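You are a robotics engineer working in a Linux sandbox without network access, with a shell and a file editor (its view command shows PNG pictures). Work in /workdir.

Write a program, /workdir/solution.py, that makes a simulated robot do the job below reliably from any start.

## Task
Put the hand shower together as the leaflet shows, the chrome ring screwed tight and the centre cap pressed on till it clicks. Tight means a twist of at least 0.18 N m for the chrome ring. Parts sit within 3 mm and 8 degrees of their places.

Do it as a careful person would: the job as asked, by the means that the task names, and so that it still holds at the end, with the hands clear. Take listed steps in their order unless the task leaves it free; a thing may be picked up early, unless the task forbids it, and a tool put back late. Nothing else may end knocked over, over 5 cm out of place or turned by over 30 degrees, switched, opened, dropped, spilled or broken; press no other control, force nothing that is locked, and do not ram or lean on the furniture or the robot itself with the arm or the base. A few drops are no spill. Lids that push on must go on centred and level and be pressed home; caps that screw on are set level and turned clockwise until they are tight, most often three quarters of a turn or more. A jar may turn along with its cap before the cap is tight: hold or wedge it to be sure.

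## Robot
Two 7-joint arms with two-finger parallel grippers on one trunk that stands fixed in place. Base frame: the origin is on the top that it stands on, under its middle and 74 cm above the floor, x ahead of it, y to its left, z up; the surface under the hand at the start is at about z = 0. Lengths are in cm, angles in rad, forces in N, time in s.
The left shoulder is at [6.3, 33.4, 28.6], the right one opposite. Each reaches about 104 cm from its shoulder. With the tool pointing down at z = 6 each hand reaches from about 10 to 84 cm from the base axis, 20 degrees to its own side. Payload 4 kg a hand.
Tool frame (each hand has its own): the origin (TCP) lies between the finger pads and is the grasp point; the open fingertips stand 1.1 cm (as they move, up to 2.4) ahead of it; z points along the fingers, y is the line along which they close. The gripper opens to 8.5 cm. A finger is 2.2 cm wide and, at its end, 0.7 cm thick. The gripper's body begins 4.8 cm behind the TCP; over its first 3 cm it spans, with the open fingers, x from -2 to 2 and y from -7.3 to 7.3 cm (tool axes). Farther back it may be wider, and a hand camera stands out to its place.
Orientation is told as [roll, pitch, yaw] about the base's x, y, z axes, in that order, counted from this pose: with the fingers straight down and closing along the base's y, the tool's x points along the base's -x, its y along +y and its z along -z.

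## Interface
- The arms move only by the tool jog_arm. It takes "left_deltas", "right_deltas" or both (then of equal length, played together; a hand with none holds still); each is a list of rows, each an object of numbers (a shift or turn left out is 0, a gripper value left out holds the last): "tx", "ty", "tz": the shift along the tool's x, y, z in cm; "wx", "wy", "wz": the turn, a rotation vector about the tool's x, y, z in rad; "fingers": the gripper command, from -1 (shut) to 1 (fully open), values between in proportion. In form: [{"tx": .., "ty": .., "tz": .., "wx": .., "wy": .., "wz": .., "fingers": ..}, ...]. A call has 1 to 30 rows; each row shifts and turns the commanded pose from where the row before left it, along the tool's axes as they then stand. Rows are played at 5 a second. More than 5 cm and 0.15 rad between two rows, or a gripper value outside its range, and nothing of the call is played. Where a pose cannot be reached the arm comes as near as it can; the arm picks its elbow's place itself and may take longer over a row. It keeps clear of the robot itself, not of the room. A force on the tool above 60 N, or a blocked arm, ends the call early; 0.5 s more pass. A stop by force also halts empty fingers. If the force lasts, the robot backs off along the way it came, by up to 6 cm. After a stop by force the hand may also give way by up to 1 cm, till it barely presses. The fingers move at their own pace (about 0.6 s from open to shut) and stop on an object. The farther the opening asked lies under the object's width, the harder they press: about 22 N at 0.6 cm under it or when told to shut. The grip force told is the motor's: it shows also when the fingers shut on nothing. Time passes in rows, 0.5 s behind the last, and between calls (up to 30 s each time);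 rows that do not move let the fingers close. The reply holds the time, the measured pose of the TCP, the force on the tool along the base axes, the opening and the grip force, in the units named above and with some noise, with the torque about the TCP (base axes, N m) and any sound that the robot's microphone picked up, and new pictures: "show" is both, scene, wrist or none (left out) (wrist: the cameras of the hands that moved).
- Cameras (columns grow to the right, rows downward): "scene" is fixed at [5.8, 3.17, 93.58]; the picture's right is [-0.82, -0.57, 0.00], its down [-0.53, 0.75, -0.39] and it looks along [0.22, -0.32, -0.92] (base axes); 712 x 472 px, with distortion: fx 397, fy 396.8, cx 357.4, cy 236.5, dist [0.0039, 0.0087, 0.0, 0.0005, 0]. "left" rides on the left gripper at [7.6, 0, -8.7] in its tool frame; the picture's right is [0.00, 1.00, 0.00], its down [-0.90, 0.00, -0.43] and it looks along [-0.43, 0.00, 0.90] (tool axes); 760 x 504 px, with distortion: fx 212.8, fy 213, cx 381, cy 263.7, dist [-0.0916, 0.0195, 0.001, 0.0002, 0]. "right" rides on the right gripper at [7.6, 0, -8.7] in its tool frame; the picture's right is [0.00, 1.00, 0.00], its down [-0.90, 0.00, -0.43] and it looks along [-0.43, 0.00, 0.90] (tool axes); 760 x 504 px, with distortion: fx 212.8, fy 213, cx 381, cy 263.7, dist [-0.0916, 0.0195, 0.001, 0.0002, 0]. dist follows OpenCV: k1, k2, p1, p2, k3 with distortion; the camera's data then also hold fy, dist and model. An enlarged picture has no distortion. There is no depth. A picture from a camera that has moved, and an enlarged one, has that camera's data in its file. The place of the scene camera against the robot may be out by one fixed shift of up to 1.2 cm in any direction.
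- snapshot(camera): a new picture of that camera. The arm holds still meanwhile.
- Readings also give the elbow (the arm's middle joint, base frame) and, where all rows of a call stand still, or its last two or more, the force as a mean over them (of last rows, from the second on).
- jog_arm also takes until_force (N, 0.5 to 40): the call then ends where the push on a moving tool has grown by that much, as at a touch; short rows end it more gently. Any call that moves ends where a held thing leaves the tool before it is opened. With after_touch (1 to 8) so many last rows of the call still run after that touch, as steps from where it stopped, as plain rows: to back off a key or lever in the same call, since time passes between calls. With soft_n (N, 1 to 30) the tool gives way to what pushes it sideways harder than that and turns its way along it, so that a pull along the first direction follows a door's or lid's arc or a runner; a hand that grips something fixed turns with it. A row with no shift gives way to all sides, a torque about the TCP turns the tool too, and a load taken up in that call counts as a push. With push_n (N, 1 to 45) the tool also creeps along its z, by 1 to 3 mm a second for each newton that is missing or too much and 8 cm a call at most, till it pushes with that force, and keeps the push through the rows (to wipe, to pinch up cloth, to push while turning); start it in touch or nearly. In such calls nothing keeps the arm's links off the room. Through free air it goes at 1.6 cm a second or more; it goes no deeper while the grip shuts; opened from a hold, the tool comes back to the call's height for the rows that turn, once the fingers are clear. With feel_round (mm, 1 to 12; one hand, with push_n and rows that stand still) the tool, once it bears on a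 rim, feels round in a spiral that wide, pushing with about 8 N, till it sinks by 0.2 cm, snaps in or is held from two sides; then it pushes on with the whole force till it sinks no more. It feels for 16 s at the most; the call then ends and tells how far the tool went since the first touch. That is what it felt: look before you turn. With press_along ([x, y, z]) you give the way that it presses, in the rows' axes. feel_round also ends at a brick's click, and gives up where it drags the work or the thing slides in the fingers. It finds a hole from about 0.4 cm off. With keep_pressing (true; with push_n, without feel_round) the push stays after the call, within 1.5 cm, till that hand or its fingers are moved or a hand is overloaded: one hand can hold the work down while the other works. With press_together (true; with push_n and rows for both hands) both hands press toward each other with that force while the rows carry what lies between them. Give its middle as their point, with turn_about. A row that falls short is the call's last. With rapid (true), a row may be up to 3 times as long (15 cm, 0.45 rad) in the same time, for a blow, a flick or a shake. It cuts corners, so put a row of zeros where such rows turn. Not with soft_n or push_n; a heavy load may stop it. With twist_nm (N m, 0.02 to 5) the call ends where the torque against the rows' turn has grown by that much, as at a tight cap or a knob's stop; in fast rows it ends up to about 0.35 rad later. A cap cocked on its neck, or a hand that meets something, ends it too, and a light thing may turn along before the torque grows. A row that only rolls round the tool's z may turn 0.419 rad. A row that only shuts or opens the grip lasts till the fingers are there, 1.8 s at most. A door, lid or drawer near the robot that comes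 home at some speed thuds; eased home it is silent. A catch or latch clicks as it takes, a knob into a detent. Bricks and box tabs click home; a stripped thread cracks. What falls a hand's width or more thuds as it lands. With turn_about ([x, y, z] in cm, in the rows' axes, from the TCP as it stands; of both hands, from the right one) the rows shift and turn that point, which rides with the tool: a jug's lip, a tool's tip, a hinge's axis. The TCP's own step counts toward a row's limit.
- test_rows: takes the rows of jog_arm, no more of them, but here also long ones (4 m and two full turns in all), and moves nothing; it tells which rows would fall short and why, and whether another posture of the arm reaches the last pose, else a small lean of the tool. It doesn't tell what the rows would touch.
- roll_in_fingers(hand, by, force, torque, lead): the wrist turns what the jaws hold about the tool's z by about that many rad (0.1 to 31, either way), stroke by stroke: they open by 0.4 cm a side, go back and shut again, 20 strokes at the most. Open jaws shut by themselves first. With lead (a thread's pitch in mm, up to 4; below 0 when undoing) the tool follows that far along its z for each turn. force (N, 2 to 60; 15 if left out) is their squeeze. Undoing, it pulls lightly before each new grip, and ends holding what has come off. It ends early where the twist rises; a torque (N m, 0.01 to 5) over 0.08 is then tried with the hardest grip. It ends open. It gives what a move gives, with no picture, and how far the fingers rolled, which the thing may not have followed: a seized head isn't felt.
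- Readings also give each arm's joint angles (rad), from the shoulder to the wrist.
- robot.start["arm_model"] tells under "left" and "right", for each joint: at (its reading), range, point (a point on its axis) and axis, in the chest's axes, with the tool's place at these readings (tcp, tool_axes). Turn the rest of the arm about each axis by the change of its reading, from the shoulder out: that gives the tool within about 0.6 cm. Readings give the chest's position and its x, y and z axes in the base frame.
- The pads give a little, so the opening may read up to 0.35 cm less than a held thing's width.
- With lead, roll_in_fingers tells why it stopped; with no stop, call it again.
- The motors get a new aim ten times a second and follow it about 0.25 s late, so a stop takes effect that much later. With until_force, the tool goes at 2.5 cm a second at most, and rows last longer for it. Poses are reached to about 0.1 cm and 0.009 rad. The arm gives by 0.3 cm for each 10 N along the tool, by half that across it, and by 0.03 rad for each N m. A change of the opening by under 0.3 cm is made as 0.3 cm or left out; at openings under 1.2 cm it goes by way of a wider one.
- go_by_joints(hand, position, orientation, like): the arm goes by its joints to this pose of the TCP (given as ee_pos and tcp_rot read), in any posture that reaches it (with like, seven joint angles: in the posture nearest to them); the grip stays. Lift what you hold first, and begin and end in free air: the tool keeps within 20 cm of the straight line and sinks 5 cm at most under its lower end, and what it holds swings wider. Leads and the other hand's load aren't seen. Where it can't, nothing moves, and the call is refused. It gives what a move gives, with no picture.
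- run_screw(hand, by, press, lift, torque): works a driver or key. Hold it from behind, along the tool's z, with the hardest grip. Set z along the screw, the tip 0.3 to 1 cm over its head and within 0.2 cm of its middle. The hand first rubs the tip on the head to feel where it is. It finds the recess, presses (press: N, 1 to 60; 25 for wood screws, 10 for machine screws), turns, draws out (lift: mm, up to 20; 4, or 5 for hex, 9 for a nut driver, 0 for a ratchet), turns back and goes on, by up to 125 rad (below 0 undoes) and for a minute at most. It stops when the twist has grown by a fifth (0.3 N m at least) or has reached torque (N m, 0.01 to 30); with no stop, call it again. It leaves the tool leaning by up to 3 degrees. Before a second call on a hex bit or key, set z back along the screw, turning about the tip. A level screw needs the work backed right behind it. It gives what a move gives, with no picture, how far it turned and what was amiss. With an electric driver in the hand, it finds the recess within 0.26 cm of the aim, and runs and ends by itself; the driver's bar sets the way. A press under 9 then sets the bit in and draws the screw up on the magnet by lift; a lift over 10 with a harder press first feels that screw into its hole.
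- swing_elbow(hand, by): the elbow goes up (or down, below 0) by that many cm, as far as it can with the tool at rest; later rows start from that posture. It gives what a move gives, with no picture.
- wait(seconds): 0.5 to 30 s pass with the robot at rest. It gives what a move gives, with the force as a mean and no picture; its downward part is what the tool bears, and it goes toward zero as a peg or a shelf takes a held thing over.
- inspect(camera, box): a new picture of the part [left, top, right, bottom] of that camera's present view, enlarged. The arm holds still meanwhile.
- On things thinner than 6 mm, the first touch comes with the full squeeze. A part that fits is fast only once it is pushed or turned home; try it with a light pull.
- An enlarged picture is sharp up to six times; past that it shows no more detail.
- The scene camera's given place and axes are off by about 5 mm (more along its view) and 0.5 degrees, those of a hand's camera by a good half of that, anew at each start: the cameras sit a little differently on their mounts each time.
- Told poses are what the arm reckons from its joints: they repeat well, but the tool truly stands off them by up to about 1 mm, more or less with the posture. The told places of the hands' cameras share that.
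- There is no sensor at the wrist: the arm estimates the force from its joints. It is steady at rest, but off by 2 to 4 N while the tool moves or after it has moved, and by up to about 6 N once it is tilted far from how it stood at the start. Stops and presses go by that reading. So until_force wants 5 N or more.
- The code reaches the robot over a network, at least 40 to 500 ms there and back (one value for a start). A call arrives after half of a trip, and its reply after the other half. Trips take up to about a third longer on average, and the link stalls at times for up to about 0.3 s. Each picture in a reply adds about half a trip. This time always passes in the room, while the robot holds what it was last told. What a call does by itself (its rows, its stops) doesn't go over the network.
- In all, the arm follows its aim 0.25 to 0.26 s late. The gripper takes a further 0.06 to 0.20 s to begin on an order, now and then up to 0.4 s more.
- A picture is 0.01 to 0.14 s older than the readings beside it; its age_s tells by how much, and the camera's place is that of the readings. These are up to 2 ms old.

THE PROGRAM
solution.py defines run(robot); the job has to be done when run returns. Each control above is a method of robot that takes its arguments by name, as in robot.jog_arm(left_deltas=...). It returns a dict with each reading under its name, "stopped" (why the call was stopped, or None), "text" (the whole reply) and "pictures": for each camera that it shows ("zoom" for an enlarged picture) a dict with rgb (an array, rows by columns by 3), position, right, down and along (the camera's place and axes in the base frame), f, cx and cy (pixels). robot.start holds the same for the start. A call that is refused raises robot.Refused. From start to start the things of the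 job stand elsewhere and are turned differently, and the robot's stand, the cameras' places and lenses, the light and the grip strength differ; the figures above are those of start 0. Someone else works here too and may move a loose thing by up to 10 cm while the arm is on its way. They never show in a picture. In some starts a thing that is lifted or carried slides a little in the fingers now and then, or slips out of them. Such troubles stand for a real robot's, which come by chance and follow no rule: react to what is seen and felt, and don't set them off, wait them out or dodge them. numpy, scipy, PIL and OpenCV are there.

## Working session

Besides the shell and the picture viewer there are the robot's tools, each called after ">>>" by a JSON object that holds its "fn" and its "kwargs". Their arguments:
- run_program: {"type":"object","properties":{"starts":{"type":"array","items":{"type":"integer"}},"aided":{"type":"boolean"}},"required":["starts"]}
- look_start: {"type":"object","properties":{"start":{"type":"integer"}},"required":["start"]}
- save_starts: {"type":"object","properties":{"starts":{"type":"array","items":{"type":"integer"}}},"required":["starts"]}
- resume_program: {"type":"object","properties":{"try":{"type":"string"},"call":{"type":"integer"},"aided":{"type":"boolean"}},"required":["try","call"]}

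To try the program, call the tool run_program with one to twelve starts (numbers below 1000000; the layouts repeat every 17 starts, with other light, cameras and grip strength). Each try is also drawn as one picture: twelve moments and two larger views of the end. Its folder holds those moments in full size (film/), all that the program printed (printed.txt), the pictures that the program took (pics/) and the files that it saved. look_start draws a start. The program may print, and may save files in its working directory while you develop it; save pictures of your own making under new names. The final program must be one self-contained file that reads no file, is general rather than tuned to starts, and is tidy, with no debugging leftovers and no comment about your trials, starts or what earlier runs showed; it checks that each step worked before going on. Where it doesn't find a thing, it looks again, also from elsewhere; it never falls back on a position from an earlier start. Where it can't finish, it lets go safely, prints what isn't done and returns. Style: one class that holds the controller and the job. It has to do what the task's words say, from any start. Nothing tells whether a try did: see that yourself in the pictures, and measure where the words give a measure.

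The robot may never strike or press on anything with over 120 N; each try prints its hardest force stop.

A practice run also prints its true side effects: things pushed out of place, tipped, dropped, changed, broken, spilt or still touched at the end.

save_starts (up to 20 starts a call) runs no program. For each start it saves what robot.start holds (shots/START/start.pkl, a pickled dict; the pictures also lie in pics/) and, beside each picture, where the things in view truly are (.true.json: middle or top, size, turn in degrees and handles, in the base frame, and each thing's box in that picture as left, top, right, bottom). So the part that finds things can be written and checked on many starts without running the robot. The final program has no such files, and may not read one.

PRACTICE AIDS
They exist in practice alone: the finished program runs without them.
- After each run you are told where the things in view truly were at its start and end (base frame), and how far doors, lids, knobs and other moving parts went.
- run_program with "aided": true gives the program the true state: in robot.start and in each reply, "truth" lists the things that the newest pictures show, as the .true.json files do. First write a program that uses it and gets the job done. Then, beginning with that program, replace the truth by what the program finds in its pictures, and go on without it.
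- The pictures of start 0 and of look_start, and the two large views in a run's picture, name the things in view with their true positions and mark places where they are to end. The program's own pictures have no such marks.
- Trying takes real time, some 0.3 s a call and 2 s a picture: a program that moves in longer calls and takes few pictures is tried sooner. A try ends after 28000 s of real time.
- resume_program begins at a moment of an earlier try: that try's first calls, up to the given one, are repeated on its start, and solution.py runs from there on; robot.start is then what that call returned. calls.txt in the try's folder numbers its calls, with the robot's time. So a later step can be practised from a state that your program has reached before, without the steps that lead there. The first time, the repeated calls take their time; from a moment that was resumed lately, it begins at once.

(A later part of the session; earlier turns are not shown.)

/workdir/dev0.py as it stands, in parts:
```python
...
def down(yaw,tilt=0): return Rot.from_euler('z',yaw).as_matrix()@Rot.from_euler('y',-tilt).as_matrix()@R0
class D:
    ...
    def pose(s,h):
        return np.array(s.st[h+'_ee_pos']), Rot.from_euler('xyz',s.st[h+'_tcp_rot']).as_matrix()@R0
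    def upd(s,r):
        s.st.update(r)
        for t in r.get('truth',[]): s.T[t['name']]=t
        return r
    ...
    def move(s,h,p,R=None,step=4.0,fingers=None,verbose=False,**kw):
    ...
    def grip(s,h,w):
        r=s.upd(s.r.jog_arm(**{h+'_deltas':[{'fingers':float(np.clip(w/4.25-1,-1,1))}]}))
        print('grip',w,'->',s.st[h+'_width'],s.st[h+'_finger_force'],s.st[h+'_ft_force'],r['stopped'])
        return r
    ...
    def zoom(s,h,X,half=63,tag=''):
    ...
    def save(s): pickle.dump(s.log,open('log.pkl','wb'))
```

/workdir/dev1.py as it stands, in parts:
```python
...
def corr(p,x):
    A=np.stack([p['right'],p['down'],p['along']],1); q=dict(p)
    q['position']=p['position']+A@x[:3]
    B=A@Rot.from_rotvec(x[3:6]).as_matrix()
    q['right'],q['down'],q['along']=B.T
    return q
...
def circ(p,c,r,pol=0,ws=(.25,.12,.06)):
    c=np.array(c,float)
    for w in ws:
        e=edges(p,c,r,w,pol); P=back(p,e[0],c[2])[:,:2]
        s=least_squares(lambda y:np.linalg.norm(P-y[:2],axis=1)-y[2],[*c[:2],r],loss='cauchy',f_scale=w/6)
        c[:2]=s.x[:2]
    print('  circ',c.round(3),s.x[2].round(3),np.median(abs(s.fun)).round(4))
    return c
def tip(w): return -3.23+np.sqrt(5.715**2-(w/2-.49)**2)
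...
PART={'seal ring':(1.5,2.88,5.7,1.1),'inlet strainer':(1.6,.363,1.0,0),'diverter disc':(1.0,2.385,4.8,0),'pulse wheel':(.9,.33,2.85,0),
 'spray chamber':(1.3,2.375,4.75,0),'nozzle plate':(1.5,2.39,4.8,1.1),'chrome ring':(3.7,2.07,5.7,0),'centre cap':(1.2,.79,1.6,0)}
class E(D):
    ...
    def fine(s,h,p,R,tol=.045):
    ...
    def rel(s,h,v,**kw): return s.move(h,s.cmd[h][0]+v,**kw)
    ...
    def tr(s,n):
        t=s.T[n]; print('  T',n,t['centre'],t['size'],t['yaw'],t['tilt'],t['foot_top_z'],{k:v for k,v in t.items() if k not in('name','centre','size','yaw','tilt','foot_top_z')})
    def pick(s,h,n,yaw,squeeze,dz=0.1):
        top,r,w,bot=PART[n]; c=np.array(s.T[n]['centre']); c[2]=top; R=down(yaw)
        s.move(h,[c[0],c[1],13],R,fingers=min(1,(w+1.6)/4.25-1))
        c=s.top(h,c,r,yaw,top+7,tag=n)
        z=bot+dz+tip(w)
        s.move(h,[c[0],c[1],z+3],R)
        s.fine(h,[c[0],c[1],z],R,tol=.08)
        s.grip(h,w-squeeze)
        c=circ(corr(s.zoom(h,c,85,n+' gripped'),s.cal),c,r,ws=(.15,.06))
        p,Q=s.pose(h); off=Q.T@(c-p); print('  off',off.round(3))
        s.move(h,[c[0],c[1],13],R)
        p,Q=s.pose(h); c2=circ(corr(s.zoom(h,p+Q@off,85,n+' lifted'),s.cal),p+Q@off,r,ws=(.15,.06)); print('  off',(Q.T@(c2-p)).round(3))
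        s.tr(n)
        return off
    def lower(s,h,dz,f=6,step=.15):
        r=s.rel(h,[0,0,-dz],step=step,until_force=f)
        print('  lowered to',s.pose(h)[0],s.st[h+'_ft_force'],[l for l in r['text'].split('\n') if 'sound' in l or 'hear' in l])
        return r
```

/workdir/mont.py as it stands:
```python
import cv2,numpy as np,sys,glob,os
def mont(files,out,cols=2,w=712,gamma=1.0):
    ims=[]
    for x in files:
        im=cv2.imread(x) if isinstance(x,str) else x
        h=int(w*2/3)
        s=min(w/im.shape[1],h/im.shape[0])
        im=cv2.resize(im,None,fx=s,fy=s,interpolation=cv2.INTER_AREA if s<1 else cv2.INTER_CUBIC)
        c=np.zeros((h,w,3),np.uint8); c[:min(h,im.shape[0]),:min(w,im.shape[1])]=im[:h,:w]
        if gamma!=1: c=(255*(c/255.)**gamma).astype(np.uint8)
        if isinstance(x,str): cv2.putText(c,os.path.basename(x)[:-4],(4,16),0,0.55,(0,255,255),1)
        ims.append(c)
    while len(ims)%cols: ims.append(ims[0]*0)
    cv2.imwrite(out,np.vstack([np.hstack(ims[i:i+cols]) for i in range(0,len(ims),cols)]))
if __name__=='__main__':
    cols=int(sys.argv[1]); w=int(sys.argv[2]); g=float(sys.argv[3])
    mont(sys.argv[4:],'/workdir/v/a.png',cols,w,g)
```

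>>> {"fn": "run_program", "kwargs": {"starts": [5], "aided": true}}

```text
start 5: the program ran to its end; ended at 38 s after 33 calls; force stops 0; side effects: none; picture: runs/008_start5/film.png
truly, at the start (base frame, cm): shower handle middle [45.1, -11.6, 3.4], turned -6.0 degrees; seal ring middle [14.0, 6.0, 1.3], turned 0.0 degrees; inlet strainer middle [49.5, 10.1, 0.8], turned 117.0 degrees; diverter disc middle [28.4, -2.7, 0.5], turned 125.0 degrees; pulse wheel middle [40.5, 12.1, 0.5], turned 152.0 degrees; spray chamber middle [58.6, -1.7, 0.7], turned -94.0 degrees; nozzle plate middle [22.3, 6.6, 1.4], turned 2.0 degrees; chrome ring middle [60.8, 12.4, 1.8], turned -104.0 degrees; centre cap middle [61.8, -13.4, 0.6], turned 56.0 degrees; leaflet middle [45.9, 28.9, 13.3], turned 4.0 degrees
truly, at the end (base frame, cm): shower handle middle [45.1, -11.6, 3.4], turned -6.0 degrees; seal ring middle [14.0, 5.9, 1.3], turned 0.0 degrees; inlet strainer middle [49.5, 10.1, 0.8], turned 117.0 degrees; diverter disc middle [28.4, -2.7, 0.5], turned 125.0 degrees; pulse wheel middle [40.5, 12.1, 0.5], turned 152.0 degrees; spray chamber middle [58.6, -1.7, 0.7], turned -94.0 degrees; nozzle plate middle [22.3, 6.6, 1.4], turned 2.0 degrees; chrome ring middle [60.8, 12.4, 1.8], turned -104.0 degrees; centre cap middle [61.8, -13.4, 0.6], turned 56.0 degrees; leaflet middle [45.9, 28.9, 13.3], turned 4.0 degrees
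move left [35 30 35] err [-0.06 -0.01 -0.03] [-0.002 -0.002 -0.   ] F [0.0, 0.2, 0.3] w 8.51 0.1 t 1.8 [-0.274, -0.04, -0.353, 1.758, -0.016, 1.421, 3.067]
  fine 0 [0.   0.03 0.02]
grip 5.45 -> 5.48 0.1 [0.5, 0.2, -0.7] None
  T seal ring [13.9, 5.9, 1.3] [5.7, 5.7, 0.4] 0.0 0 [1.1, 1.5] {}
5.4 0.1
grip 7 -> 7.03 0.1 [0.5, -0.4, -0.7] None
  fine 0 [ 0.04 -0.02 -0.01]
grip 5.3 -> 5.4 1.0 [1.1, -0.2, 0.5] None
  T seal ring [13.9, 5.9, 1.3] [5.7, 5.7, 0.4] 0.0 0 [1.1, 1.5] {}
5.33 0.1
grip 7 -> 6.99 0.0 [0.5, -0.3, -1.3] None
  fine 0 [0.06 0.01 0.06]
grip 5.1 -> 5.14 0.8 [0.5, -0.4, 0.3] None
  T seal ring [13.8, 5.9, 1.3] [5.7, 5.7, 0.4] 0.0 0 [1.1, 1.5] {}
5.11 0.2
grip 7 -> 6.99 0.2 [-0.1, 0.0, -0.3] None
  fine 1 [ 0.06 -0.05 -0.05]
grip 4.6 -> 4.66 0.9 [1.3, -0.1, 0.8] None
  T seal ring [13.9, 5.9, 1.3] [5.7, 5.7, 0.4] 0.0 0 [1.1, 1.5] {}
4.59 0.3
grip 7 -> 7.03 0.0 [0.6, -0.6, -0.9] None
  fine 0 [ 0.05 -0.02  0.02]
grip 0 -> 4.0 35.1 [3.7, -0.6, 2.4] None
  T seal ring [14.0, 5.9, 1.3] [5.7, 5.7, 0.4] 0.0 0 [1.1, 1.5] {}
4.0 34.6
grip 7 -> 6.99 0.1 [1.0, -0.3, 0.0] None
```

```bash
cd /workdir; R=$(ls -d runs/* | tail -1); python3 mont.py 3 560 0.7 $R/pics/*zoom.png
```

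```text
(no output)
```

View /workdir/v/a.png

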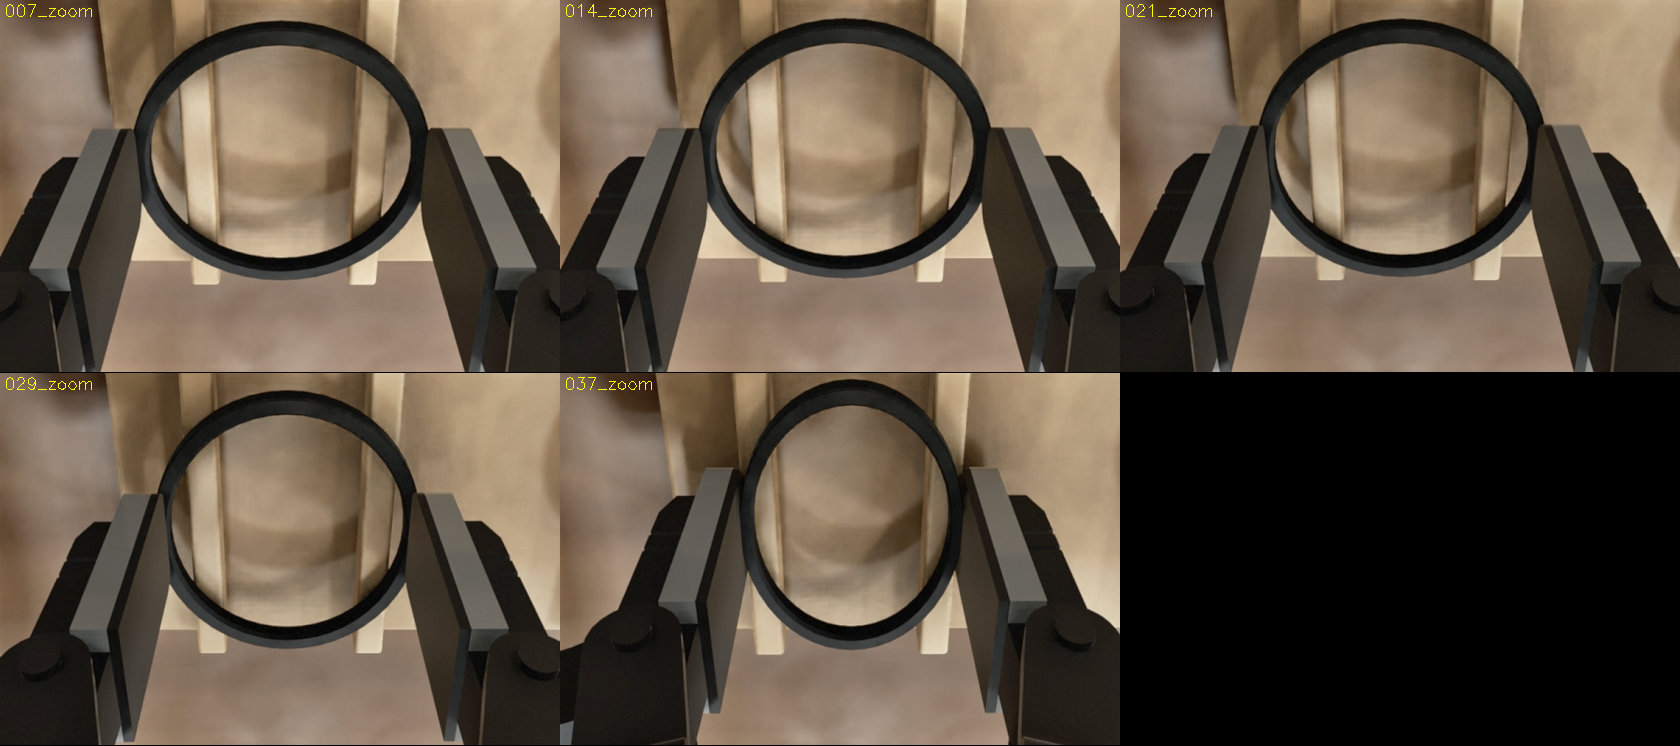

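```bash
cd /workdir; ls runs; R=runs/008_start5; cat $R/calls.txt | head -14; python3 -c "
import pickle,numpy as np
from dev1 import *
L=pickle.load(open('$R/log.pkl','rb'))
for l in L:
    print(l['pose'][0],l['pic']['position'],l['T']['seal ring'])
"
```

```text
002_start6
003_start9
004_start1
005_start1
006_start5
007_start5
008_start5
1 1.8 s jog_arm
2 5.0 s jog_arm
3 6.2 s jog_arm
4 7.2 s jog_arm
5 8.2 s jog_arm
6 8.3 s inspect
7 9.4 s jog_arm
8 10.9 s jog_arm
9 11.8 s jog_arm
10 13.4 s jog_arm
11 14.4 s jog_arm
12 14.5 s inspect
13 16.1 s jog_arm
14 17.7 s jog_arm
[13.93  5.99  3.58] [13.91 13.64 12.13] {'name': 'seal ring', 'centre': [13.9, 5.9, 1.3], 'size': [5.7, 5.7, 0.4], 'yaw': 0.0, 'tilt': 0, 'foot_top_z': [1.1, 1.5]}
[13.88  5.92  3.62] [13.84 13.58 12.16] {'name': 'seal ring', 'centre': [13.9, 5.9, 1.3], 'size': [5.7, 5.7, 0.4], 'yaw': 0.0, 'tilt': 0, 'foot_top_z': [1.1, 1.5]}
[13.82  5.92  3.56] [13.81 13.56 12.15] {'name': 'seal ring', 'centre': [13.8, 5.9, 1.3], 'size': [5.7, 5.7, 0.4], 'yaw': 0.0, 'tilt': 0, 'foot_top_z': [1.1, 1.5]}
[13.93  5.99  3.6 ] [13.92 13.63 12.2 ] {'name': 'seal ring', 'centre': [13.9, 5.9, 1.3], 'size': [5.7, 5.7, 0.4], 'yaw': 0.0, 'tilt': 0, 'foot_top_z': [1.1, 1.5]}
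[14.    5.9   2.87] [13.99 13.53 11.44] {'name': 'seal ring', 'centre': [14.0, 5.9, 1.3], 'size': [5.7, 5.7, 0.4], 'yaw': 0.0, 'tilt': 0, 'foot_top_z': [1.1, 1.5]}
```

```bash
cd /workdir; python3 - <<'EOF'
s=open('dev1.py').read()
s=s.replace("def pick(s,h,n,yaw,squeeze,dz=0.1):\n        top,r,w,bot=PART[n];","def pick(s,h,n,yaw,squeeze,dz=0.1,side=0):\n        top,r,w,bot=PART[n]; w=.57 if side else w;")
s=s.replace("""        s.move(h,[c[0],c[1],z+3],R)
        s.fine(h,[c[0],c[1],z],R,tol=.08)""","""        g=c+side*R[:,1]
        s.move(h,[g[0],g[1],z+3],R)
        s.fine(h,[g[0],g[1],z],R,tol=.08)""")
s=s.replace("s.move(h,[c[0],c[1],13],R)\n        p,Q","s.move(h,[g[0],g[1],13],R)\n        p,Q")
open('dev1.py','w').write(s)
EOF
cat > solution.py <<'EOF'
import sys; sys.path.insert(0,'/workdir')
from dev1 import *
def run(robot):
    d=E(robot); h='right'
    d.move('left',[35,30,35],down(0),verbose=True)
    t=d.T['shower handle']; a=np.radians(t['yaw']); u=np.array([np.cos(a),np.sin(a),0]); head=np.array(t['centre'])-8.05*u; head[2]=2.88
    def look(z=2.88,r=2.5,pol=-1):
        nonlocal head
        head[2]=z
        head=d.top(h,head,r,yaw,14,pol,half=55,tag='head')
    def put(n,off,target,seat,z0,yaw,w=None):
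        top,r,w0,bot=PART[n]; R=down(yaw); w=w or w0
        p=np.array([target[0],target[1],z0+top-bot])-R@off
        d.move(h,[p[0],p[1],13],R)
        d.fine(h,p,R)
        d.zoom(h,[*target[:2],z0],85,n+' above')
        d.lower(h,z0-seat+.2)
        print('  bottom at',(d.pose(h)[0]+R@off)[2]-top+bot)
        d.zoom(h,[*target[:2],seat],85,n+' down'); d.tr(n)
        d.grip(h,w+1)
        d.move(h,[p[0],p[1],13],R)
        d.zoom(h,[*target[:2],seat],55,n+' left'); d.tr(n); d.tr('shower handle')
    yaw=-1.57
    off=d.pick(h,'seal ring',yaw,.57,dz=.15,side=2.6)
    look()
    put('seal ring',off,head,2.3,3.2,yaw,.57)
    yaw=-1.2
    off=d.pick(h,'inlet strainer',yaw,.5,dz=.9)
    yaw=a-3.14
    look()
    put('inlet strainer',off,head-1.35*u,2.0,3.2,yaw)
    yaw=-2.2
    dy=np.radians(d.T['diverter disc']['yaw'])
    yaw=dy-a-2*np.pi+(-.0); yaw=dy-2*np.pi+1.5
    off=d.pick(h,'diverter disc',yaw,.6)
    yaw=a+1.5-2*np.pi*0
    yaw=a+1.5
    print('yaw',yaw)
    yaw=a+1.5-2*np.pi
    for y in (-3.3,yaw): d.move(h,[*head[:2],14],down(y),verbose=True)
    look()
    put('diverter disc',off,head,2.88,7,yaw)
    for y in (-3.3,-2): d.move(h,[*head[:2],14],down(y),verbose=True)
    yaw=np.radians(d.T['pulse wheel']['yaw']+22.5-45*6)
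    off=d.pick(h,'pulse wheel',yaw,.6)
    yaw=-2
    d.move(h,[*head[:2],14],down(yaw))
    look(3.88,2.385,0)
    put('pulse wheel',off,head,3.88,7,yaw)
    off=d.pick(h,'spray chamber',-1.5,.6)
    d.move(h,[*head[:2],14],down(yaw))
    look(3.88,2.385,0)
    put('spray chamber',off,head,3.88,7,yaw)
    off=d.pick(h,'nozzle plate',-1.57,.6,dz=.05)
    d.move(h,[*head[:2],14],down(yaw))
    look(5.18,2.375,0)
    put('nozzle plate',off,head,5.18,7,yaw)
    d.save()
EOF
```

```text
(no output)
```

>>> {"fn": "run_program", "kwargs": {"starts": [5], "aided": true}}

```text
start 5: the program ran to its end; ended at 151 s after 139 calls; force stops 0; side effects: none; picture: runs/009_start5/film.png
truly, at the start (base frame, cm): shower handle middle [45.1, -11.6, 3.4], turned -6.0 degrees; seal ring middle [14.0, 6.0, 1.3], turned 0.0 degrees; inlet strainer middle [49.5, 10.1, 0.8], turned 117.0 degrees; diverter disc middle [28.4, -2.7, 0.5], turned 125.0 degrees; pulse wheel middle [40.5, 12.1, 0.5], turned 152.0 degrees; spray chamber middle [58.6, -1.7, 0.7], turned -94.0 degrees; nozzle plate middle [22.3, 6.6, 1.4], turned 2.0 degrees; chrome ring middle [60.8, 12.4, 1.8], turned -104.0 degrees; centre cap middle [61.8, -13.4, 0.6], turned 56.0 degrees; leaflet middle [45.9, 28.9, 13.3], turned 4.0 degrees
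truly, at the end (base frame, cm): shower handle middle [44.5, -11.6, 3.4], turned -6.0 degrees; seal ring middle [14.4, 5.5, 1.3], turned 10.0 degrees; diverter disc middle [41.7, -8.5, 1.5], turned 180.0 degrees; pulse wheel middle [38.0, -12.0, 3.4], turned -8.0 degrees; spray chamber middle [36.5, -10.8, 4.4], turned -122.0 degrees; nozzle plate middle [36.5, -10.8, 5.3], turned -23.0 degrees; chrome ring middle [60.8, 12.4, 1.8], turned -104.0 degrees; centre cap middle [61.8, -13.4, 0.6], turned 56.0 degrees; leaflet middle [45.9, 28.9, 13.3], turned 4.0 degrees
, 0.176, 1.983, -0.096, 0.773, 0.623]
  circ [40.559 12.21   0.9  ] 0.324 0.0012
  fine 0 [-0.03 -0.06  0.04]
grip 2.25 -> 2.85 30.0 [-0.1, 0.5, -0.5] None
  circ [40.57  12.298  0.9  ] 0.325 0.0065
  off [ 0.044 -0.002  1.57 ]
  circ [40.564 12.121 11.51 ] 0.367 0.0055
  off [-0.062 -0.017  1.57 ]
  T pulse wheel [40.6, 12.1, 11.0] [3.0, 3.0, 0.9] 152.0 0 [10.6, 11.5] {}
  circ [ 36.7   -10.833   3.88 ] 2.383 0.0215
  fine 2 [-0.01 -0.02  0.05]
STOP stopped in row 6 (right hand): the force on the tool changed by as much as was asked; the commanded pose now lies on the row's line, as far along as the tool got
  lowered to [ 36.72 -10.81   9.17] [0.6, 0.1, 1.2] []
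  bottom at 6.699901829705187
  T pulse wheel [36.6, -10.9, 7.2] [3.0, 3.0, 0.9] 133.0 0 [6.7, 7.6] {}
grip 3.85 -> 3.85 0.1 [0.5, 0.2, 0.8] None
  T pulse wheel [38.0, -11.9, 3.5] [3.0, 3.0, 0.9] -8.0 180 [3.0, 3.9] {}
  T shower handle [44.4, -11.6, 3.4] [21.9, 5.8, 6.7] -6.0 0 [0.0, 6.7] {}
  circ [58.614 -1.639  1.3  ] 2.391 0.0032
  fine 0 [ 0.01 -0.05  0.08]
grip 4.15 -> 4.77 34.1 [0.7, -1.0, 0.7] None
  circ [58.566 -1.567  1.3  ] 2.386 0.0058
  off [ 0.055 -0.02   0.87 ]
  circ [58.555 -1.523 12.13 ] 2.367 0.0046
  off [ 0.107 -0.027  0.87 ]
  T spray chamber [58.6, -1.7, 11.4] [4.6, 4.6, 1.3] -94.0 0 [10.8, 12.1] {}
  circ [ 36.454 -10.751   3.88 ] 2.374 0.0037
  fine 4 [0.06 0.05 0.03]
  lowered to [ 36.53 -10.75   6.03] [1.5, 0.6, 1.8] []
  bottom at 3.8600000000000003
  T spray chamber [36.5, -10.8, 4.6] [4.6, 4.6, 1.3] -122.0 0 [3.9, 5.2] {}
grip 5.75 -> 5.77 0.0 [1.3, -0.1, 1.4] None
  T spray chamber [36.4, -10.8, 4.4] [4.6, 4.6, 1.3] -122.0 5 [3.5, 5.3] {}
  T shower handle [44.5, -11.6, 3.4] [21.9, 5.8, 6.7] -6.0 0 [0.0, 6.7] {}
  circ [22.362  6.671  1.5  ] 2.404 0.002
  fine 1 [-0.04 -0.04  0.01]
grip 4.2 -> 4.66 20.0 [1.1, -0.1, 0.9] None
  circ [22.364  6.651  1.5  ] 2.404 0.0059
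  off [-0.052 -0.036  1.81 ]
  circ [22.337  6.578 11.18 ] 2.379 0.0051
  off [-1.25e-01  1.00e-03  1.81e+00]
  T nozzle plate [22.3, 6.5, 11.1] [4.6, 4.6, 0.5] 2.0 0 [10.8, 11.3] {}
  circ [ 36.499 -10.695   5.18 ] 2.418 0.0058
  fine 1 [-0.01  0.01 -0.01]
  lowered to [ 36.54 -10.66   7.36] [1.3, 0.0, 3.0] []
  bottom at 5.150101314145321
  T nozzle plate [36.5, -10.8, 5.4] [4.6, 4.6, 0.5] -23.0 0 [5.2, 5.7] {}
grip 5.8 -> 5.81 0.0 [1.2, 0.2, 0.1] None
  T nozzle plate [36.5, -10.8, 5.3] [4.6, 4.6, 0.5] -23.0 6 [4.7, 5.8] {}
  T shower handle [44.5, -11.6, 3.4] [21.9, 5.8, 6.7] -6.0 0 [0.0, 6.7] {}
```

```bash
cd /workdir; R=$(ls -d runs/* | tail -1); grep -v -E "^move|circ|fine" $R/printed.txt | cut -c1-150;  python3 mont.py 7 270 0.7 $R/pics/*zoom.png
```

```text
grip 0.0 -> 0.0 26.5 [0.3, 0.1, -0.1] None
  off [-1.000e-03 -2.604e+00  2.255e+00]
  off [-0.045 -2.66   2.255]
  T seal ring [14.4, 5.5, 1.3] [5.7, 5.7, 0.4] 10.0 0 [1.1, 1.5] {}
STOP stopped in row 6 (right hand): the force on the tool changed by as much as was asked; the commanded pose now lies on the row's line, as far along
  lowered to [ 39.79 -10.78   5.39] [0.2, -0.6, 1.1] []
  bottom at 2.734786565394181
  T seal ring [14.4, 5.5, 1.3] [5.7, 5.7, 0.4] 10.0 0 [1.1, 1.5] {}
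grip 1.5699999999999998 -> 1.59 0.4 [0.4, -0.5, 2.9] None
  T seal ring [14.4, 5.5, 1.3] [5.7, 5.7, 0.4] 10.0 0 [1.1, 1.5] {}
  T shower handle [44.3, -11.6, 3.4] [21.9, 5.8, 6.7] -6.0 0 [0.0, 6.7] {}
grip 0.5 -> 1.0 21.9 [0.5, 0.2, 0.6] None
  off [ 0.012 -0.008  1.76 ]
  off [-0.039  0.005  1.76 ]
  T inlet strainer [49.4, 10.1, 10.4] [1.0, 1.0, 1.6] 118.0 0 [9.5, 11.2] {}
STOP stopped in row 5 (right hand): the force on the tool changed by as much as was asked; the commanded pose now lies on the row's line, as far along
  lowered to [ 35.75 -10.68   6.28] [-0.8, -0.2, 0.9] []
  bottom at 2.9200000000000004
  T inlet strainer [35.7, -10.7, 3.8] [1.0, 1.0, 1.6] 1.0 0 [3.0, 4.7] {}
grip 2.0 -> 2.0 0.1 [-0.6, 0.0, 0.4] None
  T inlet strainer [35.7, -10.7, 3.8] [1.0, 1.0, 1.6] 1.0 0 [3.0, 4.7] {}
  T shower handle [44.4, -11.6, 3.4] [21.9, 5.8, 6.7] -6.0 0 [0.0, 6.7] {}
grip 4.2 -> 4.77 27.2 [0.8, 0.3, -1.0] None
  off [ 0.041 -0.062  1.28 ]
  off [-0.021 -0.052  1.28 ]
  T diverter disc [28.4, -2.6, 11.2] [4.8, 4.8, 1.0] 125.0 0 [10.7, 11.7] {}
yaw 1.3952802448803403
STOP stopped in row 5 (right hand): the force on the tool changed by as much as was asked; the commanded pose now lies on the row's line, as far along
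  lowered to [ 36.91 -10.81   8.94] [0.6, -0.1, 0.9] []
  bottom at 6.659999999999999
  T diverter disc [36.9, -10.8, 7.2] [4.8, 4.8, 1.0] -5.0 0 [6.7, 7.7] {}
grip 5.8 -> 5.88 0.0 [0.8, 0.0, 0.5] None
  T diverter disc [41.7, -8.5, 1.5] [4.8, 4.8, 1.0] 180.0 153 [-0.2, 3.2] {}
  T shower handle [44.4, -11.6, 3.4] [21.9, 5.8, 6.7] -6.0 0 [0.0, 6.7] {}
grip 2.25 -> 2.85 30.0 [-0.1, 0.5, -0.5] None
  off [ 0.044 -0.002  1.57 ]
  off [-0.062 -0.017  1.57 ]
  T pulse wheel [40.6, 12.1, 11.0] [3.0, 3.0, 0.9] 152.0 0 [10.6, 11.5] {}
STOP stopped in row 6 (right hand): the force on the tool changed by as much as was asked; the commanded pose now lies on the row's line, as far along
  lowered to [ 36.72 -10.81   9.17] [0.6, 0.1, 1.2] []
  bottom at 6.699901829705187
  T pulse wheel [36.6, -10.9, 7.2] [3.0, 3.0, 0.9] 133.0 0 [6.7, 7.6] {}
grip 3.85 -> 3.85 0.1 [0.5, 0.2, 0.8] None
  T pulse wheel [38.0, -11.9, 3.5] [3.0, 3.0, 0.9] -8.0 180 [3.0, 3.9] {}
  T shower handle [44.4, -11.6, 3.4] [21.9, 5.8, 6.7] -6.0 0 [0.0, 6.7] {}
grip 4.15 -> 4.77 34.1 [0.7, -1.0, 0.7] None
  off [ 0.055 -0.02   0.87 ]
  off [ 0.107 -0.027  0.87 ]
  T spray chamber [58.6, -1.7, 11.4] [4.6, 4.6, 1.3] -94.0 0 [10.8, 12.1] {}
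  lowered to [ 36.53 -10.75   6.03] [1.5, 0.6, 1.8] []
  bottom at 3.8600000000000003
  T spray chamber [36.5, -10.8, 4.6] [4.6, 4.6, 1.3] -122.0 0 [3.9, 5.2] {}
grip 5.75 -> 5.77 0.0 [1.3, -0.1, 1.4] None
  T spray chamber [36.4, -10.8, 4.4] [4.6, 4.6, 1.3] -122.0 5 [3.5, 5.3] {}
  T shower handle [44.5, -11.6, 3.4] [21.9, 5.8, 6.7] -6.0 0 [0.0, 6.7] {}
grip 4.2 -> 4.66 20.0 [1.1, -0.1, 0.9] None
  off [-0.052 -0.036  1.81 ]
  off [-1.25e-01  1.00e-03  1.81e+00]
  T nozzle plate [22.3, 6.5, 11.1] [4.6, 4.6, 0.5] 2.0 0 [10.8, 11.3] {}
  lowered to [ 36.54 -10.66   7.36] [1.3, 0.0, 3.0] []
  bottom at 5.150101314145321
  T nozzle plate [36.5, -10.8, 5.4] [4.6, 4.6, 0.5] -23.0 0 [5.2, 5.7] {}
grip 5.8 -> 5.81 0.0 [1.2, 0.2, 0.1] None
  T nozzle plate [36.5, -10.8, 5.3] [4.6, 4.6, 0.5] -23.0 6 [4.7, 5.8] {}
  T shower handle [44.5, -11.6, 3.4] [21.9, 5.8, 6.7] -6.0 0 [0.0, 6.7] {}
```

View /workdir/v/a.png

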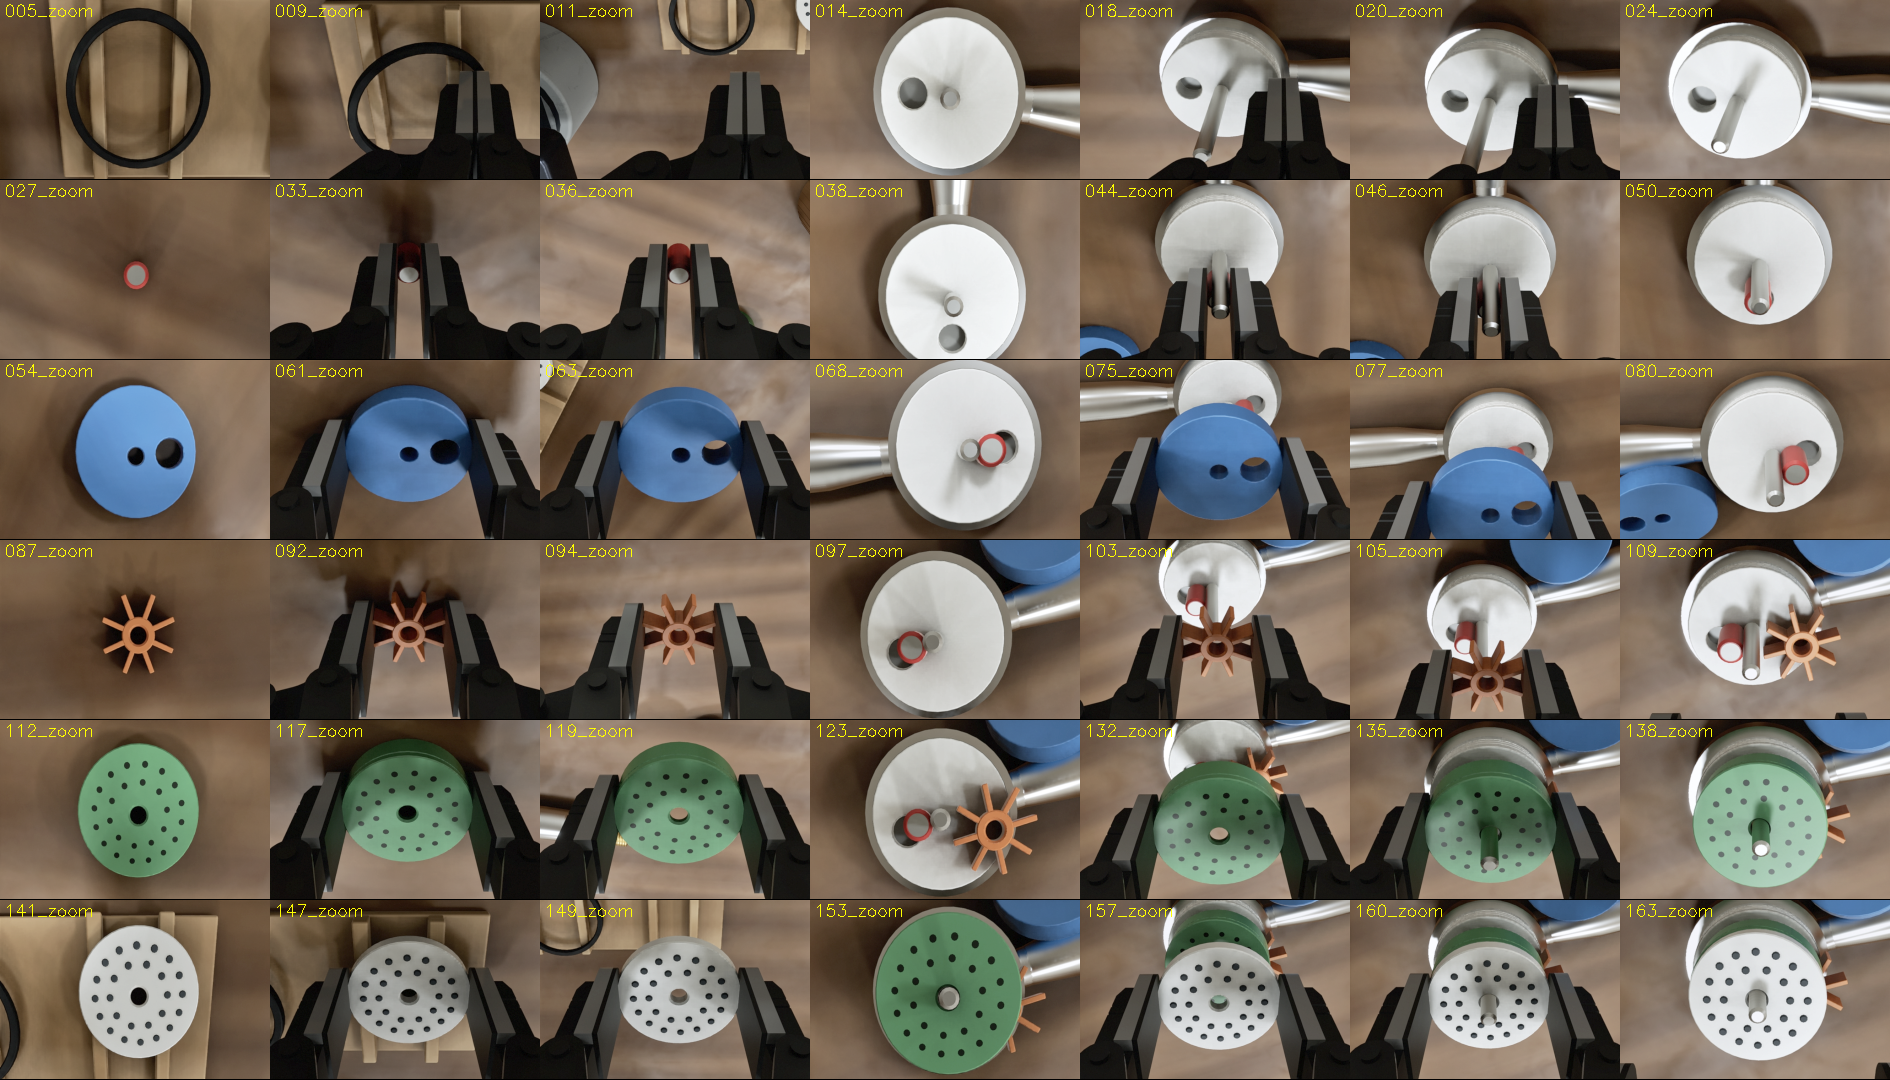

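```bash
cd /workdir; cat > solution.py <<'EOF'
import sys; sys.path.insert(0,'/workdir')
from dev1 import *
def run(robot):
    d=E(robot); h='right'
    d.move('left',[35,30,35],down(0),verbose=True)
    n='seal ring'; yaw=-3.1416; R=down(yaw)
    c=np.array(d.T[n]['centre']); c[2]=1.5
    d.move(h,[20,0,13],down(-1.57))
    d.move(h,[c[0],c[1],13],R,fingers=2.2/4.25-1)
    for zt,ww in ((.8,0),(.95,0),(1.05,0),(1.15,0),(1.15,.3),(1.25,0)):
        c=np.array(d.T[n]['centre']); c[2]=1.5
        g=c+2.6*R[:,1]; g[0]=14.0
        print('=== tip z',zt,ww)
        d.move(h,[g[0],g[1],6],R)
        d.fine(h,[g[0],g[1],zt+2.45],R,tol=.08)
        d.grip(h,ww)
        d.zoom(h,c,85,n+' gripped'); d.tr(n)
        d.rel(h,[0,0,2],step=1)
        d.zoom(h,c+[0,0,2],85,n+' gripped'); d.tr(n); print(d.st['right_width'],d.st['right_finger_force'])
        d.rel(h,[0,0,-1.95],step=.5)
        d.grip(h,2.2)
        d.rel(h,[0,0,2],step=1)
        d.zoom(h,c,85,n+' gripped'); d.tr(n)
    d.save()
EOF
```

```text
(no output)
```

>>> {"fn": "run_program", "kwargs": {"starts": [5], "aided": true}}

```text
start 5: the program ran to its end; ended at 55 s after 63 calls; force stops 0; side effects: none; picture: runs/010_start5/film.png
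truly, at the start (base frame, cm): shower handle middle [45.1, -11.6, 3.4], turned -6.0 degrees; seal ring middle [14.0, 6.0, 1.3], turned 0.0 degrees; inlet strainer middle [49.5, 10.1, 0.8], turned 117.0 degrees; diverter disc middle [28.4, -2.7, 0.5], turned 125.0 degrees; pulse wheel middle [40.5, 12.1, 0.5], turned 152.0 degrees; spray chamber middle [58.6, -1.7, 0.7], turned -94.0 degrees; nozzle plate middle [22.3, 6.6, 1.4], turned 2.0 degrees; chrome ring middle [60.8, 12.4, 1.8], turned -104.0 degrees; centre cap middle [61.8, -13.4, 0.6], turned 56.0 degrees; leaflet middle [45.9, 28.9, 13.3], turned 4.0 degrees
truly, at the end (base frame, cm): shower handle middle [45.1, -11.6, 3.4], turned -6.0 degrees; seal ring middle [14.0, 5.8, 1.3], turned -1.0 degrees; inlet strainer middle [49.5, 10.1, 0.8], turned 117.0 degrees; diverter disc middle [28.4, -2.7, 0.5], turned 125.0 degrees; pulse wheel middle [40.5, 12.1, 0.5], turned 152.0 degrees; spray chamber middle [58.6, -1.7, 0.7], turned -94.0 degrees; nozzle plate middle [22.3, 6.6, 1.4], turned 2.0 degrees; chrome ring middle [60.8, 12.4, 1.8], turned -104.0 degrees; centre cap middle [61.8, -13.4, 0.6], turned 56.0 degrees; leaflet middle [45.9, 28.9, 13.3], turned 4.0 degrees
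move left [35 30 35] err [-0.11  0.02 -0.02] [-0.002 -0.002 -0.   ] F [0.1, -0.1, 0.3] w 8.51 0.1 t 1.8 [-0.274, -0.042, -0.351, 1.759, -0.016, 1.421, 3.068]
=== tip z 0.8 0
  fine 0 [ 0.01  0.05 -0.03]
grip 0 -> 0.52 32.9 [0.7, -0.1, 0.3] None
  T seal ring [14.0, 5.9, 1.3] [5.7, 5.7, 0.4] 0.0 0 [1.1, 1.5] {}
  T seal ring [14.0, 5.9, 3.3] [5.7, 5.7, 0.4] 0.0 0 [3.1, 3.5] {}
0.52 32.8
grip 2.2 -> 2.18 0.0 [0.2, 0.2, 1.2] None
  T seal ring [13.9, 6.0, 1.3] [5.7, 5.7, 0.4] 0.0 0 [1.1, 1.5] {}
=== tip z 0.95 0
  fine 0 [-0.01  0.02  0.04]
grip 0 -> 0.52 32.7 [0.8, -0.3, 0.8] None
  T seal ring [14.0, 5.9, 1.3] [5.7, 5.7, 0.4] 0.0 0 [1.1, 1.5] {}
  T seal ring [14.0, 6.0, 3.3] [5.7, 5.7, 0.4] 0.0 0 [3.1, 3.5] {}
0.52 33.0
grip 2.2 -> 2.18 0.1 [0.9, 0.1, 0.5] None
  T seal ring [14.0, 6.0, 1.3] [5.7, 5.7, 0.4] 0.0 0 [1.1, 1.5] {}
=== tip z 1.05 0
  fine 0 [-0.01  0.04  0.03]
grip 0 -> 0.52 32.5 [0.8, -0.1, 1.1] None
  T seal ring [14.0, 5.9, 1.3] [5.7, 5.7, 0.4] 0.0 0 [1.1, 1.5] {}
  T seal ring [14.0, 5.9, 3.4] [5.7, 5.7, 0.4] 0.0 0 [3.1, 3.6] {}
0.52 32.2
grip 2.2 -> 2.18 0.2 [0.5, 0.4, 0.2] None
  T seal ring [13.9, 5.9, 1.3] [5.7, 5.7, 0.4] 0.0 0 [1.1, 1.5] {}
=== tip z 1.15 0
  fine 0 [-0.04  0.02 -0.02]
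grip 0 -> 0.52 33.1 [0.6, -0.4, -0.2] None
  T seal ring [14.0, 5.8, 1.3] [5.7, 5.7, 0.4] -1.0 0 [1.1, 1.5] {}
  T seal ring [14.0, 5.8, 3.3] [5.7, 5.7, 0.4] -1.0 0 [3.1, 3.5] {}
0.52 33.0
grip 2.2 -> 2.18 0.0 [1.1, -0.6, 1.3] None
  T seal ring [13.9, 5.8, 1.3] [5.7, 5.7, 0.4] -1.0 0 [1.1, 1.5] {}
=== tip z 1.15 0.3
  fine 0 [ 0.06 -0.02  0.04]
grip 0.3 -> 0.52 32.9 [0.6, -1.2, -0.1] None
  T seal ring [13.9, 5.8, 1.3] [5.7, 5.7, 0.4] -1.0 0 [1.1, 1.5] {}
  T seal ring [14.0, 5.8, 3.4] [5.7, 5.7, 0.4] -1.0 0 [3.2, 3.6] {}
0.52 32.5
grip 2.2 -> 2.18 0.0 [1.9, -0.1, 0.2] None
  T seal ring [14.0, 5.8, 1.3] [5.7, 5.7, 0.4] -1.0 0 [1.1, 1.5] {}
=== tip z 1.25 0
  fine 0 [ 0.01 -0.03  0.01]
grip 0 -> 0.52 32.6 [1.9, 0.2, 0.9] None
  T seal ring [14.0, 5.8, 1.3] [5.7, 5.7, 0.4] -1.0 0 [1.1, 1.5] {}
  T seal ring [14.0, 5.8, 3.4] [5.7, 5.7, 0.4] -1.0 0 [3.2, 3.6] {}
0.52 32.3
grip 2.2 -> 2.18 0.1 [0.9, -0.1, 0.2] None
  T seal ring [14.0, 5.8, 1.3] [5.7, 5.7, 0.4] -1.0 0 [1.1, 1.5] {}
```

```bash
cd /workdir; R=$(ls -d runs/* | tail -1); grep -v -E "^move|circ" $R/printed.txt | head -20| cut -c1-150;  python3 mont.py 6 310 0.7 $R/pics/*zoom.png
```

```text
=== tip z 0.8 0
  fine 0 [ 0.01  0.05 -0.03]
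grip 0 -> 0.52 32.9 [0.7, -0.1, 0.3] None
  T seal ring [14.0, 5.9, 1.3] [5.7, 5.7, 0.4] 0.0 0 [1.1, 1.5] {}
  T seal ring [14.0, 5.9, 3.3] [5.7, 5.7, 0.4] 0.0 0 [3.1, 3.5] {}
0.52 32.8
grip 2.2 -> 2.18 0.0 [0.2, 0.2, 1.2] None
  T seal ring [13.9, 6.0, 1.3] [5.7, 5.7, 0.4] 0.0 0 [1.1, 1.5] {}
=== tip z 0.95 0
  fine 0 [-0.01  0.02  0.04]
grip 0 -> 0.52 32.7 [0.8, -0.3, 0.8] None
  T seal ring [14.0, 5.9, 1.3] [5.7, 5.7, 0.4] 0.0 0 [1.1, 1.5] {}
  T seal ring [14.0, 6.0, 3.3] [5.7, 5.7, 0.4] 0.0 0 [3.1, 3.5] {}
0.52 33.0
grip 2.2 -> 2.18 0.1 [0.9, 0.1, 0.5] None
  T seal ring [14.0, 6.0, 1.3] [5.7, 5.7, 0.4] 0.0 0 [1.1, 1.5] {}
=== tip z 1.05 0
  fine 0 [-0.01  0.04  0.03]
grip 0 -> 0.52 32.5 [0.8, -0.1, 1.1] None
  T seal ring [14.0, 5.9, 1.3] [5.7, 5.7, 0.4] 0.0 0 [1.1, 1.5] {}
```

View /workdir/v/a.png

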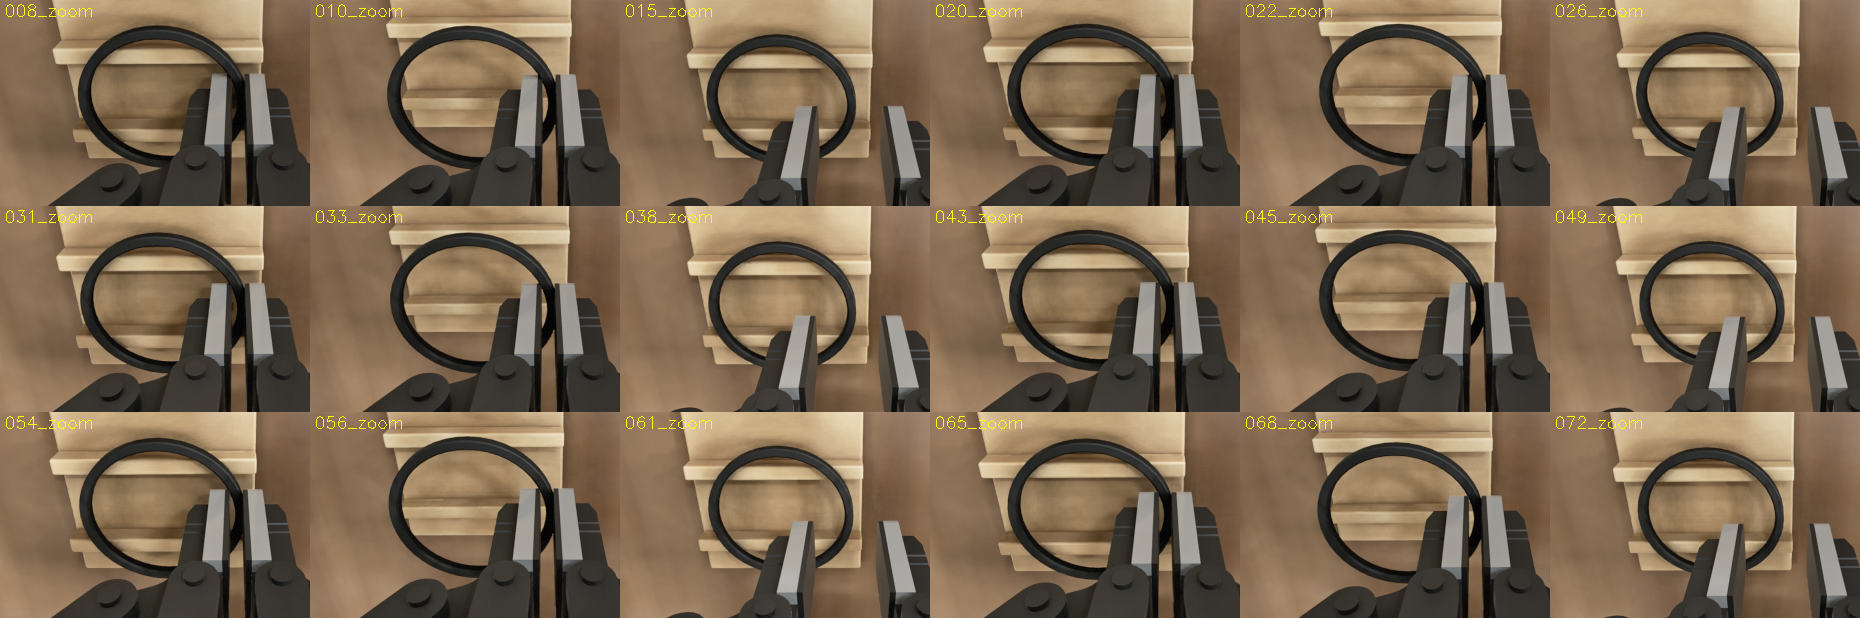

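```bash
cd /workdir; cat > solution.py <<'EOF'
import sys; sys.path.insert(0,'/workdir')
from dev1 import *
def run(robot):
    d=E(robot); h='right'
    d.move('left',[35,30,35],down(0),verbose=True)
    n='seal ring'; yaw=-3.1416; R=down(yaw)
    c=np.array(d.T[n]['centre']); c[2]=1.5
    d.move(h,[20,0,13],down(-1.57))
    d.move(h,[c[0],c[1],13],R,fingers=7/4.25-1)
    for ww in (5.5,5.0,4.2,3.2,0):
        c=np.array(d.T[n]['centre']); c[2]=1.5
        print('=== ',ww)
        d.move(h,[14,c[1],6],R)
        d.fine(h,[14,c[1],.75+tip(ww)],R,tol=.08)
        d.grip(h,ww)
        d.upd(robot.wait(seconds=2)); print(d.st['right_width'],d.st['right_finger_force'])
        d.rel(h,[0,0,2],step=.3)
        d.zoom(h,c+[0,0,2],85,n+' gripped'); d.tr(n); print(d.st['right_width'],d.st['right_finger_force'])
        d.rel(h,[0,0,-1.95],step=.5)
        d.grip(h,7)
        d.zoom(h,c,85,n+' gripped'); d.tr(n)
    # finger back against the post
    d.move(h,[14,6,13],R)
    d.grip(h,0)
    t=d.T['shower handle']; a=np.radians(t['yaw']); u=np.array([np.cos(a),np.sin(a),0]); head=np.array(t['centre'])-8.05*u; head[2]=2.88
    yaw=a-1.5708; R=down(yaw)
    d.move(h,[*head[:2],14],R)
    head=d.top(h,head,2.5,yaw,13,-1,half=55)
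    for zt,dist in ((6.2,.8),(5.7,1.0),(5,1.3),(4,1.6),(3,2.0)):
        p=head-dist*u; q=head-3.2*u
        d.move(h,[q[0],q[1],11],R); d.move(h,[q[0],q[1],zt+2.45],R); d.move(h,[p[0],p[1],zt+2.45],R,step=.3)
        at=d.pose(h)[0]
        d.move(h,[q[0],q[1],zt+2.45],R); d.move(h,[q[0],q[1],11],R)
        R_=down(yaw); d.move(h,np.array([head[0],head[1],13])-7.6*R_[:,0],R_)
        old=head
        head=circ(corr(d.zoom(h,head,55),d.cal),head,2.5,-1,ws=(.9,.3,.1,.06))
        print('tip z',zt,'above tip',6.7-zt,'pushed',((head-old)@u).round(2),'finger thickness',((head-at)@u-.3).round(2))
    d.save()
EOF
```

```text
(no output)
```

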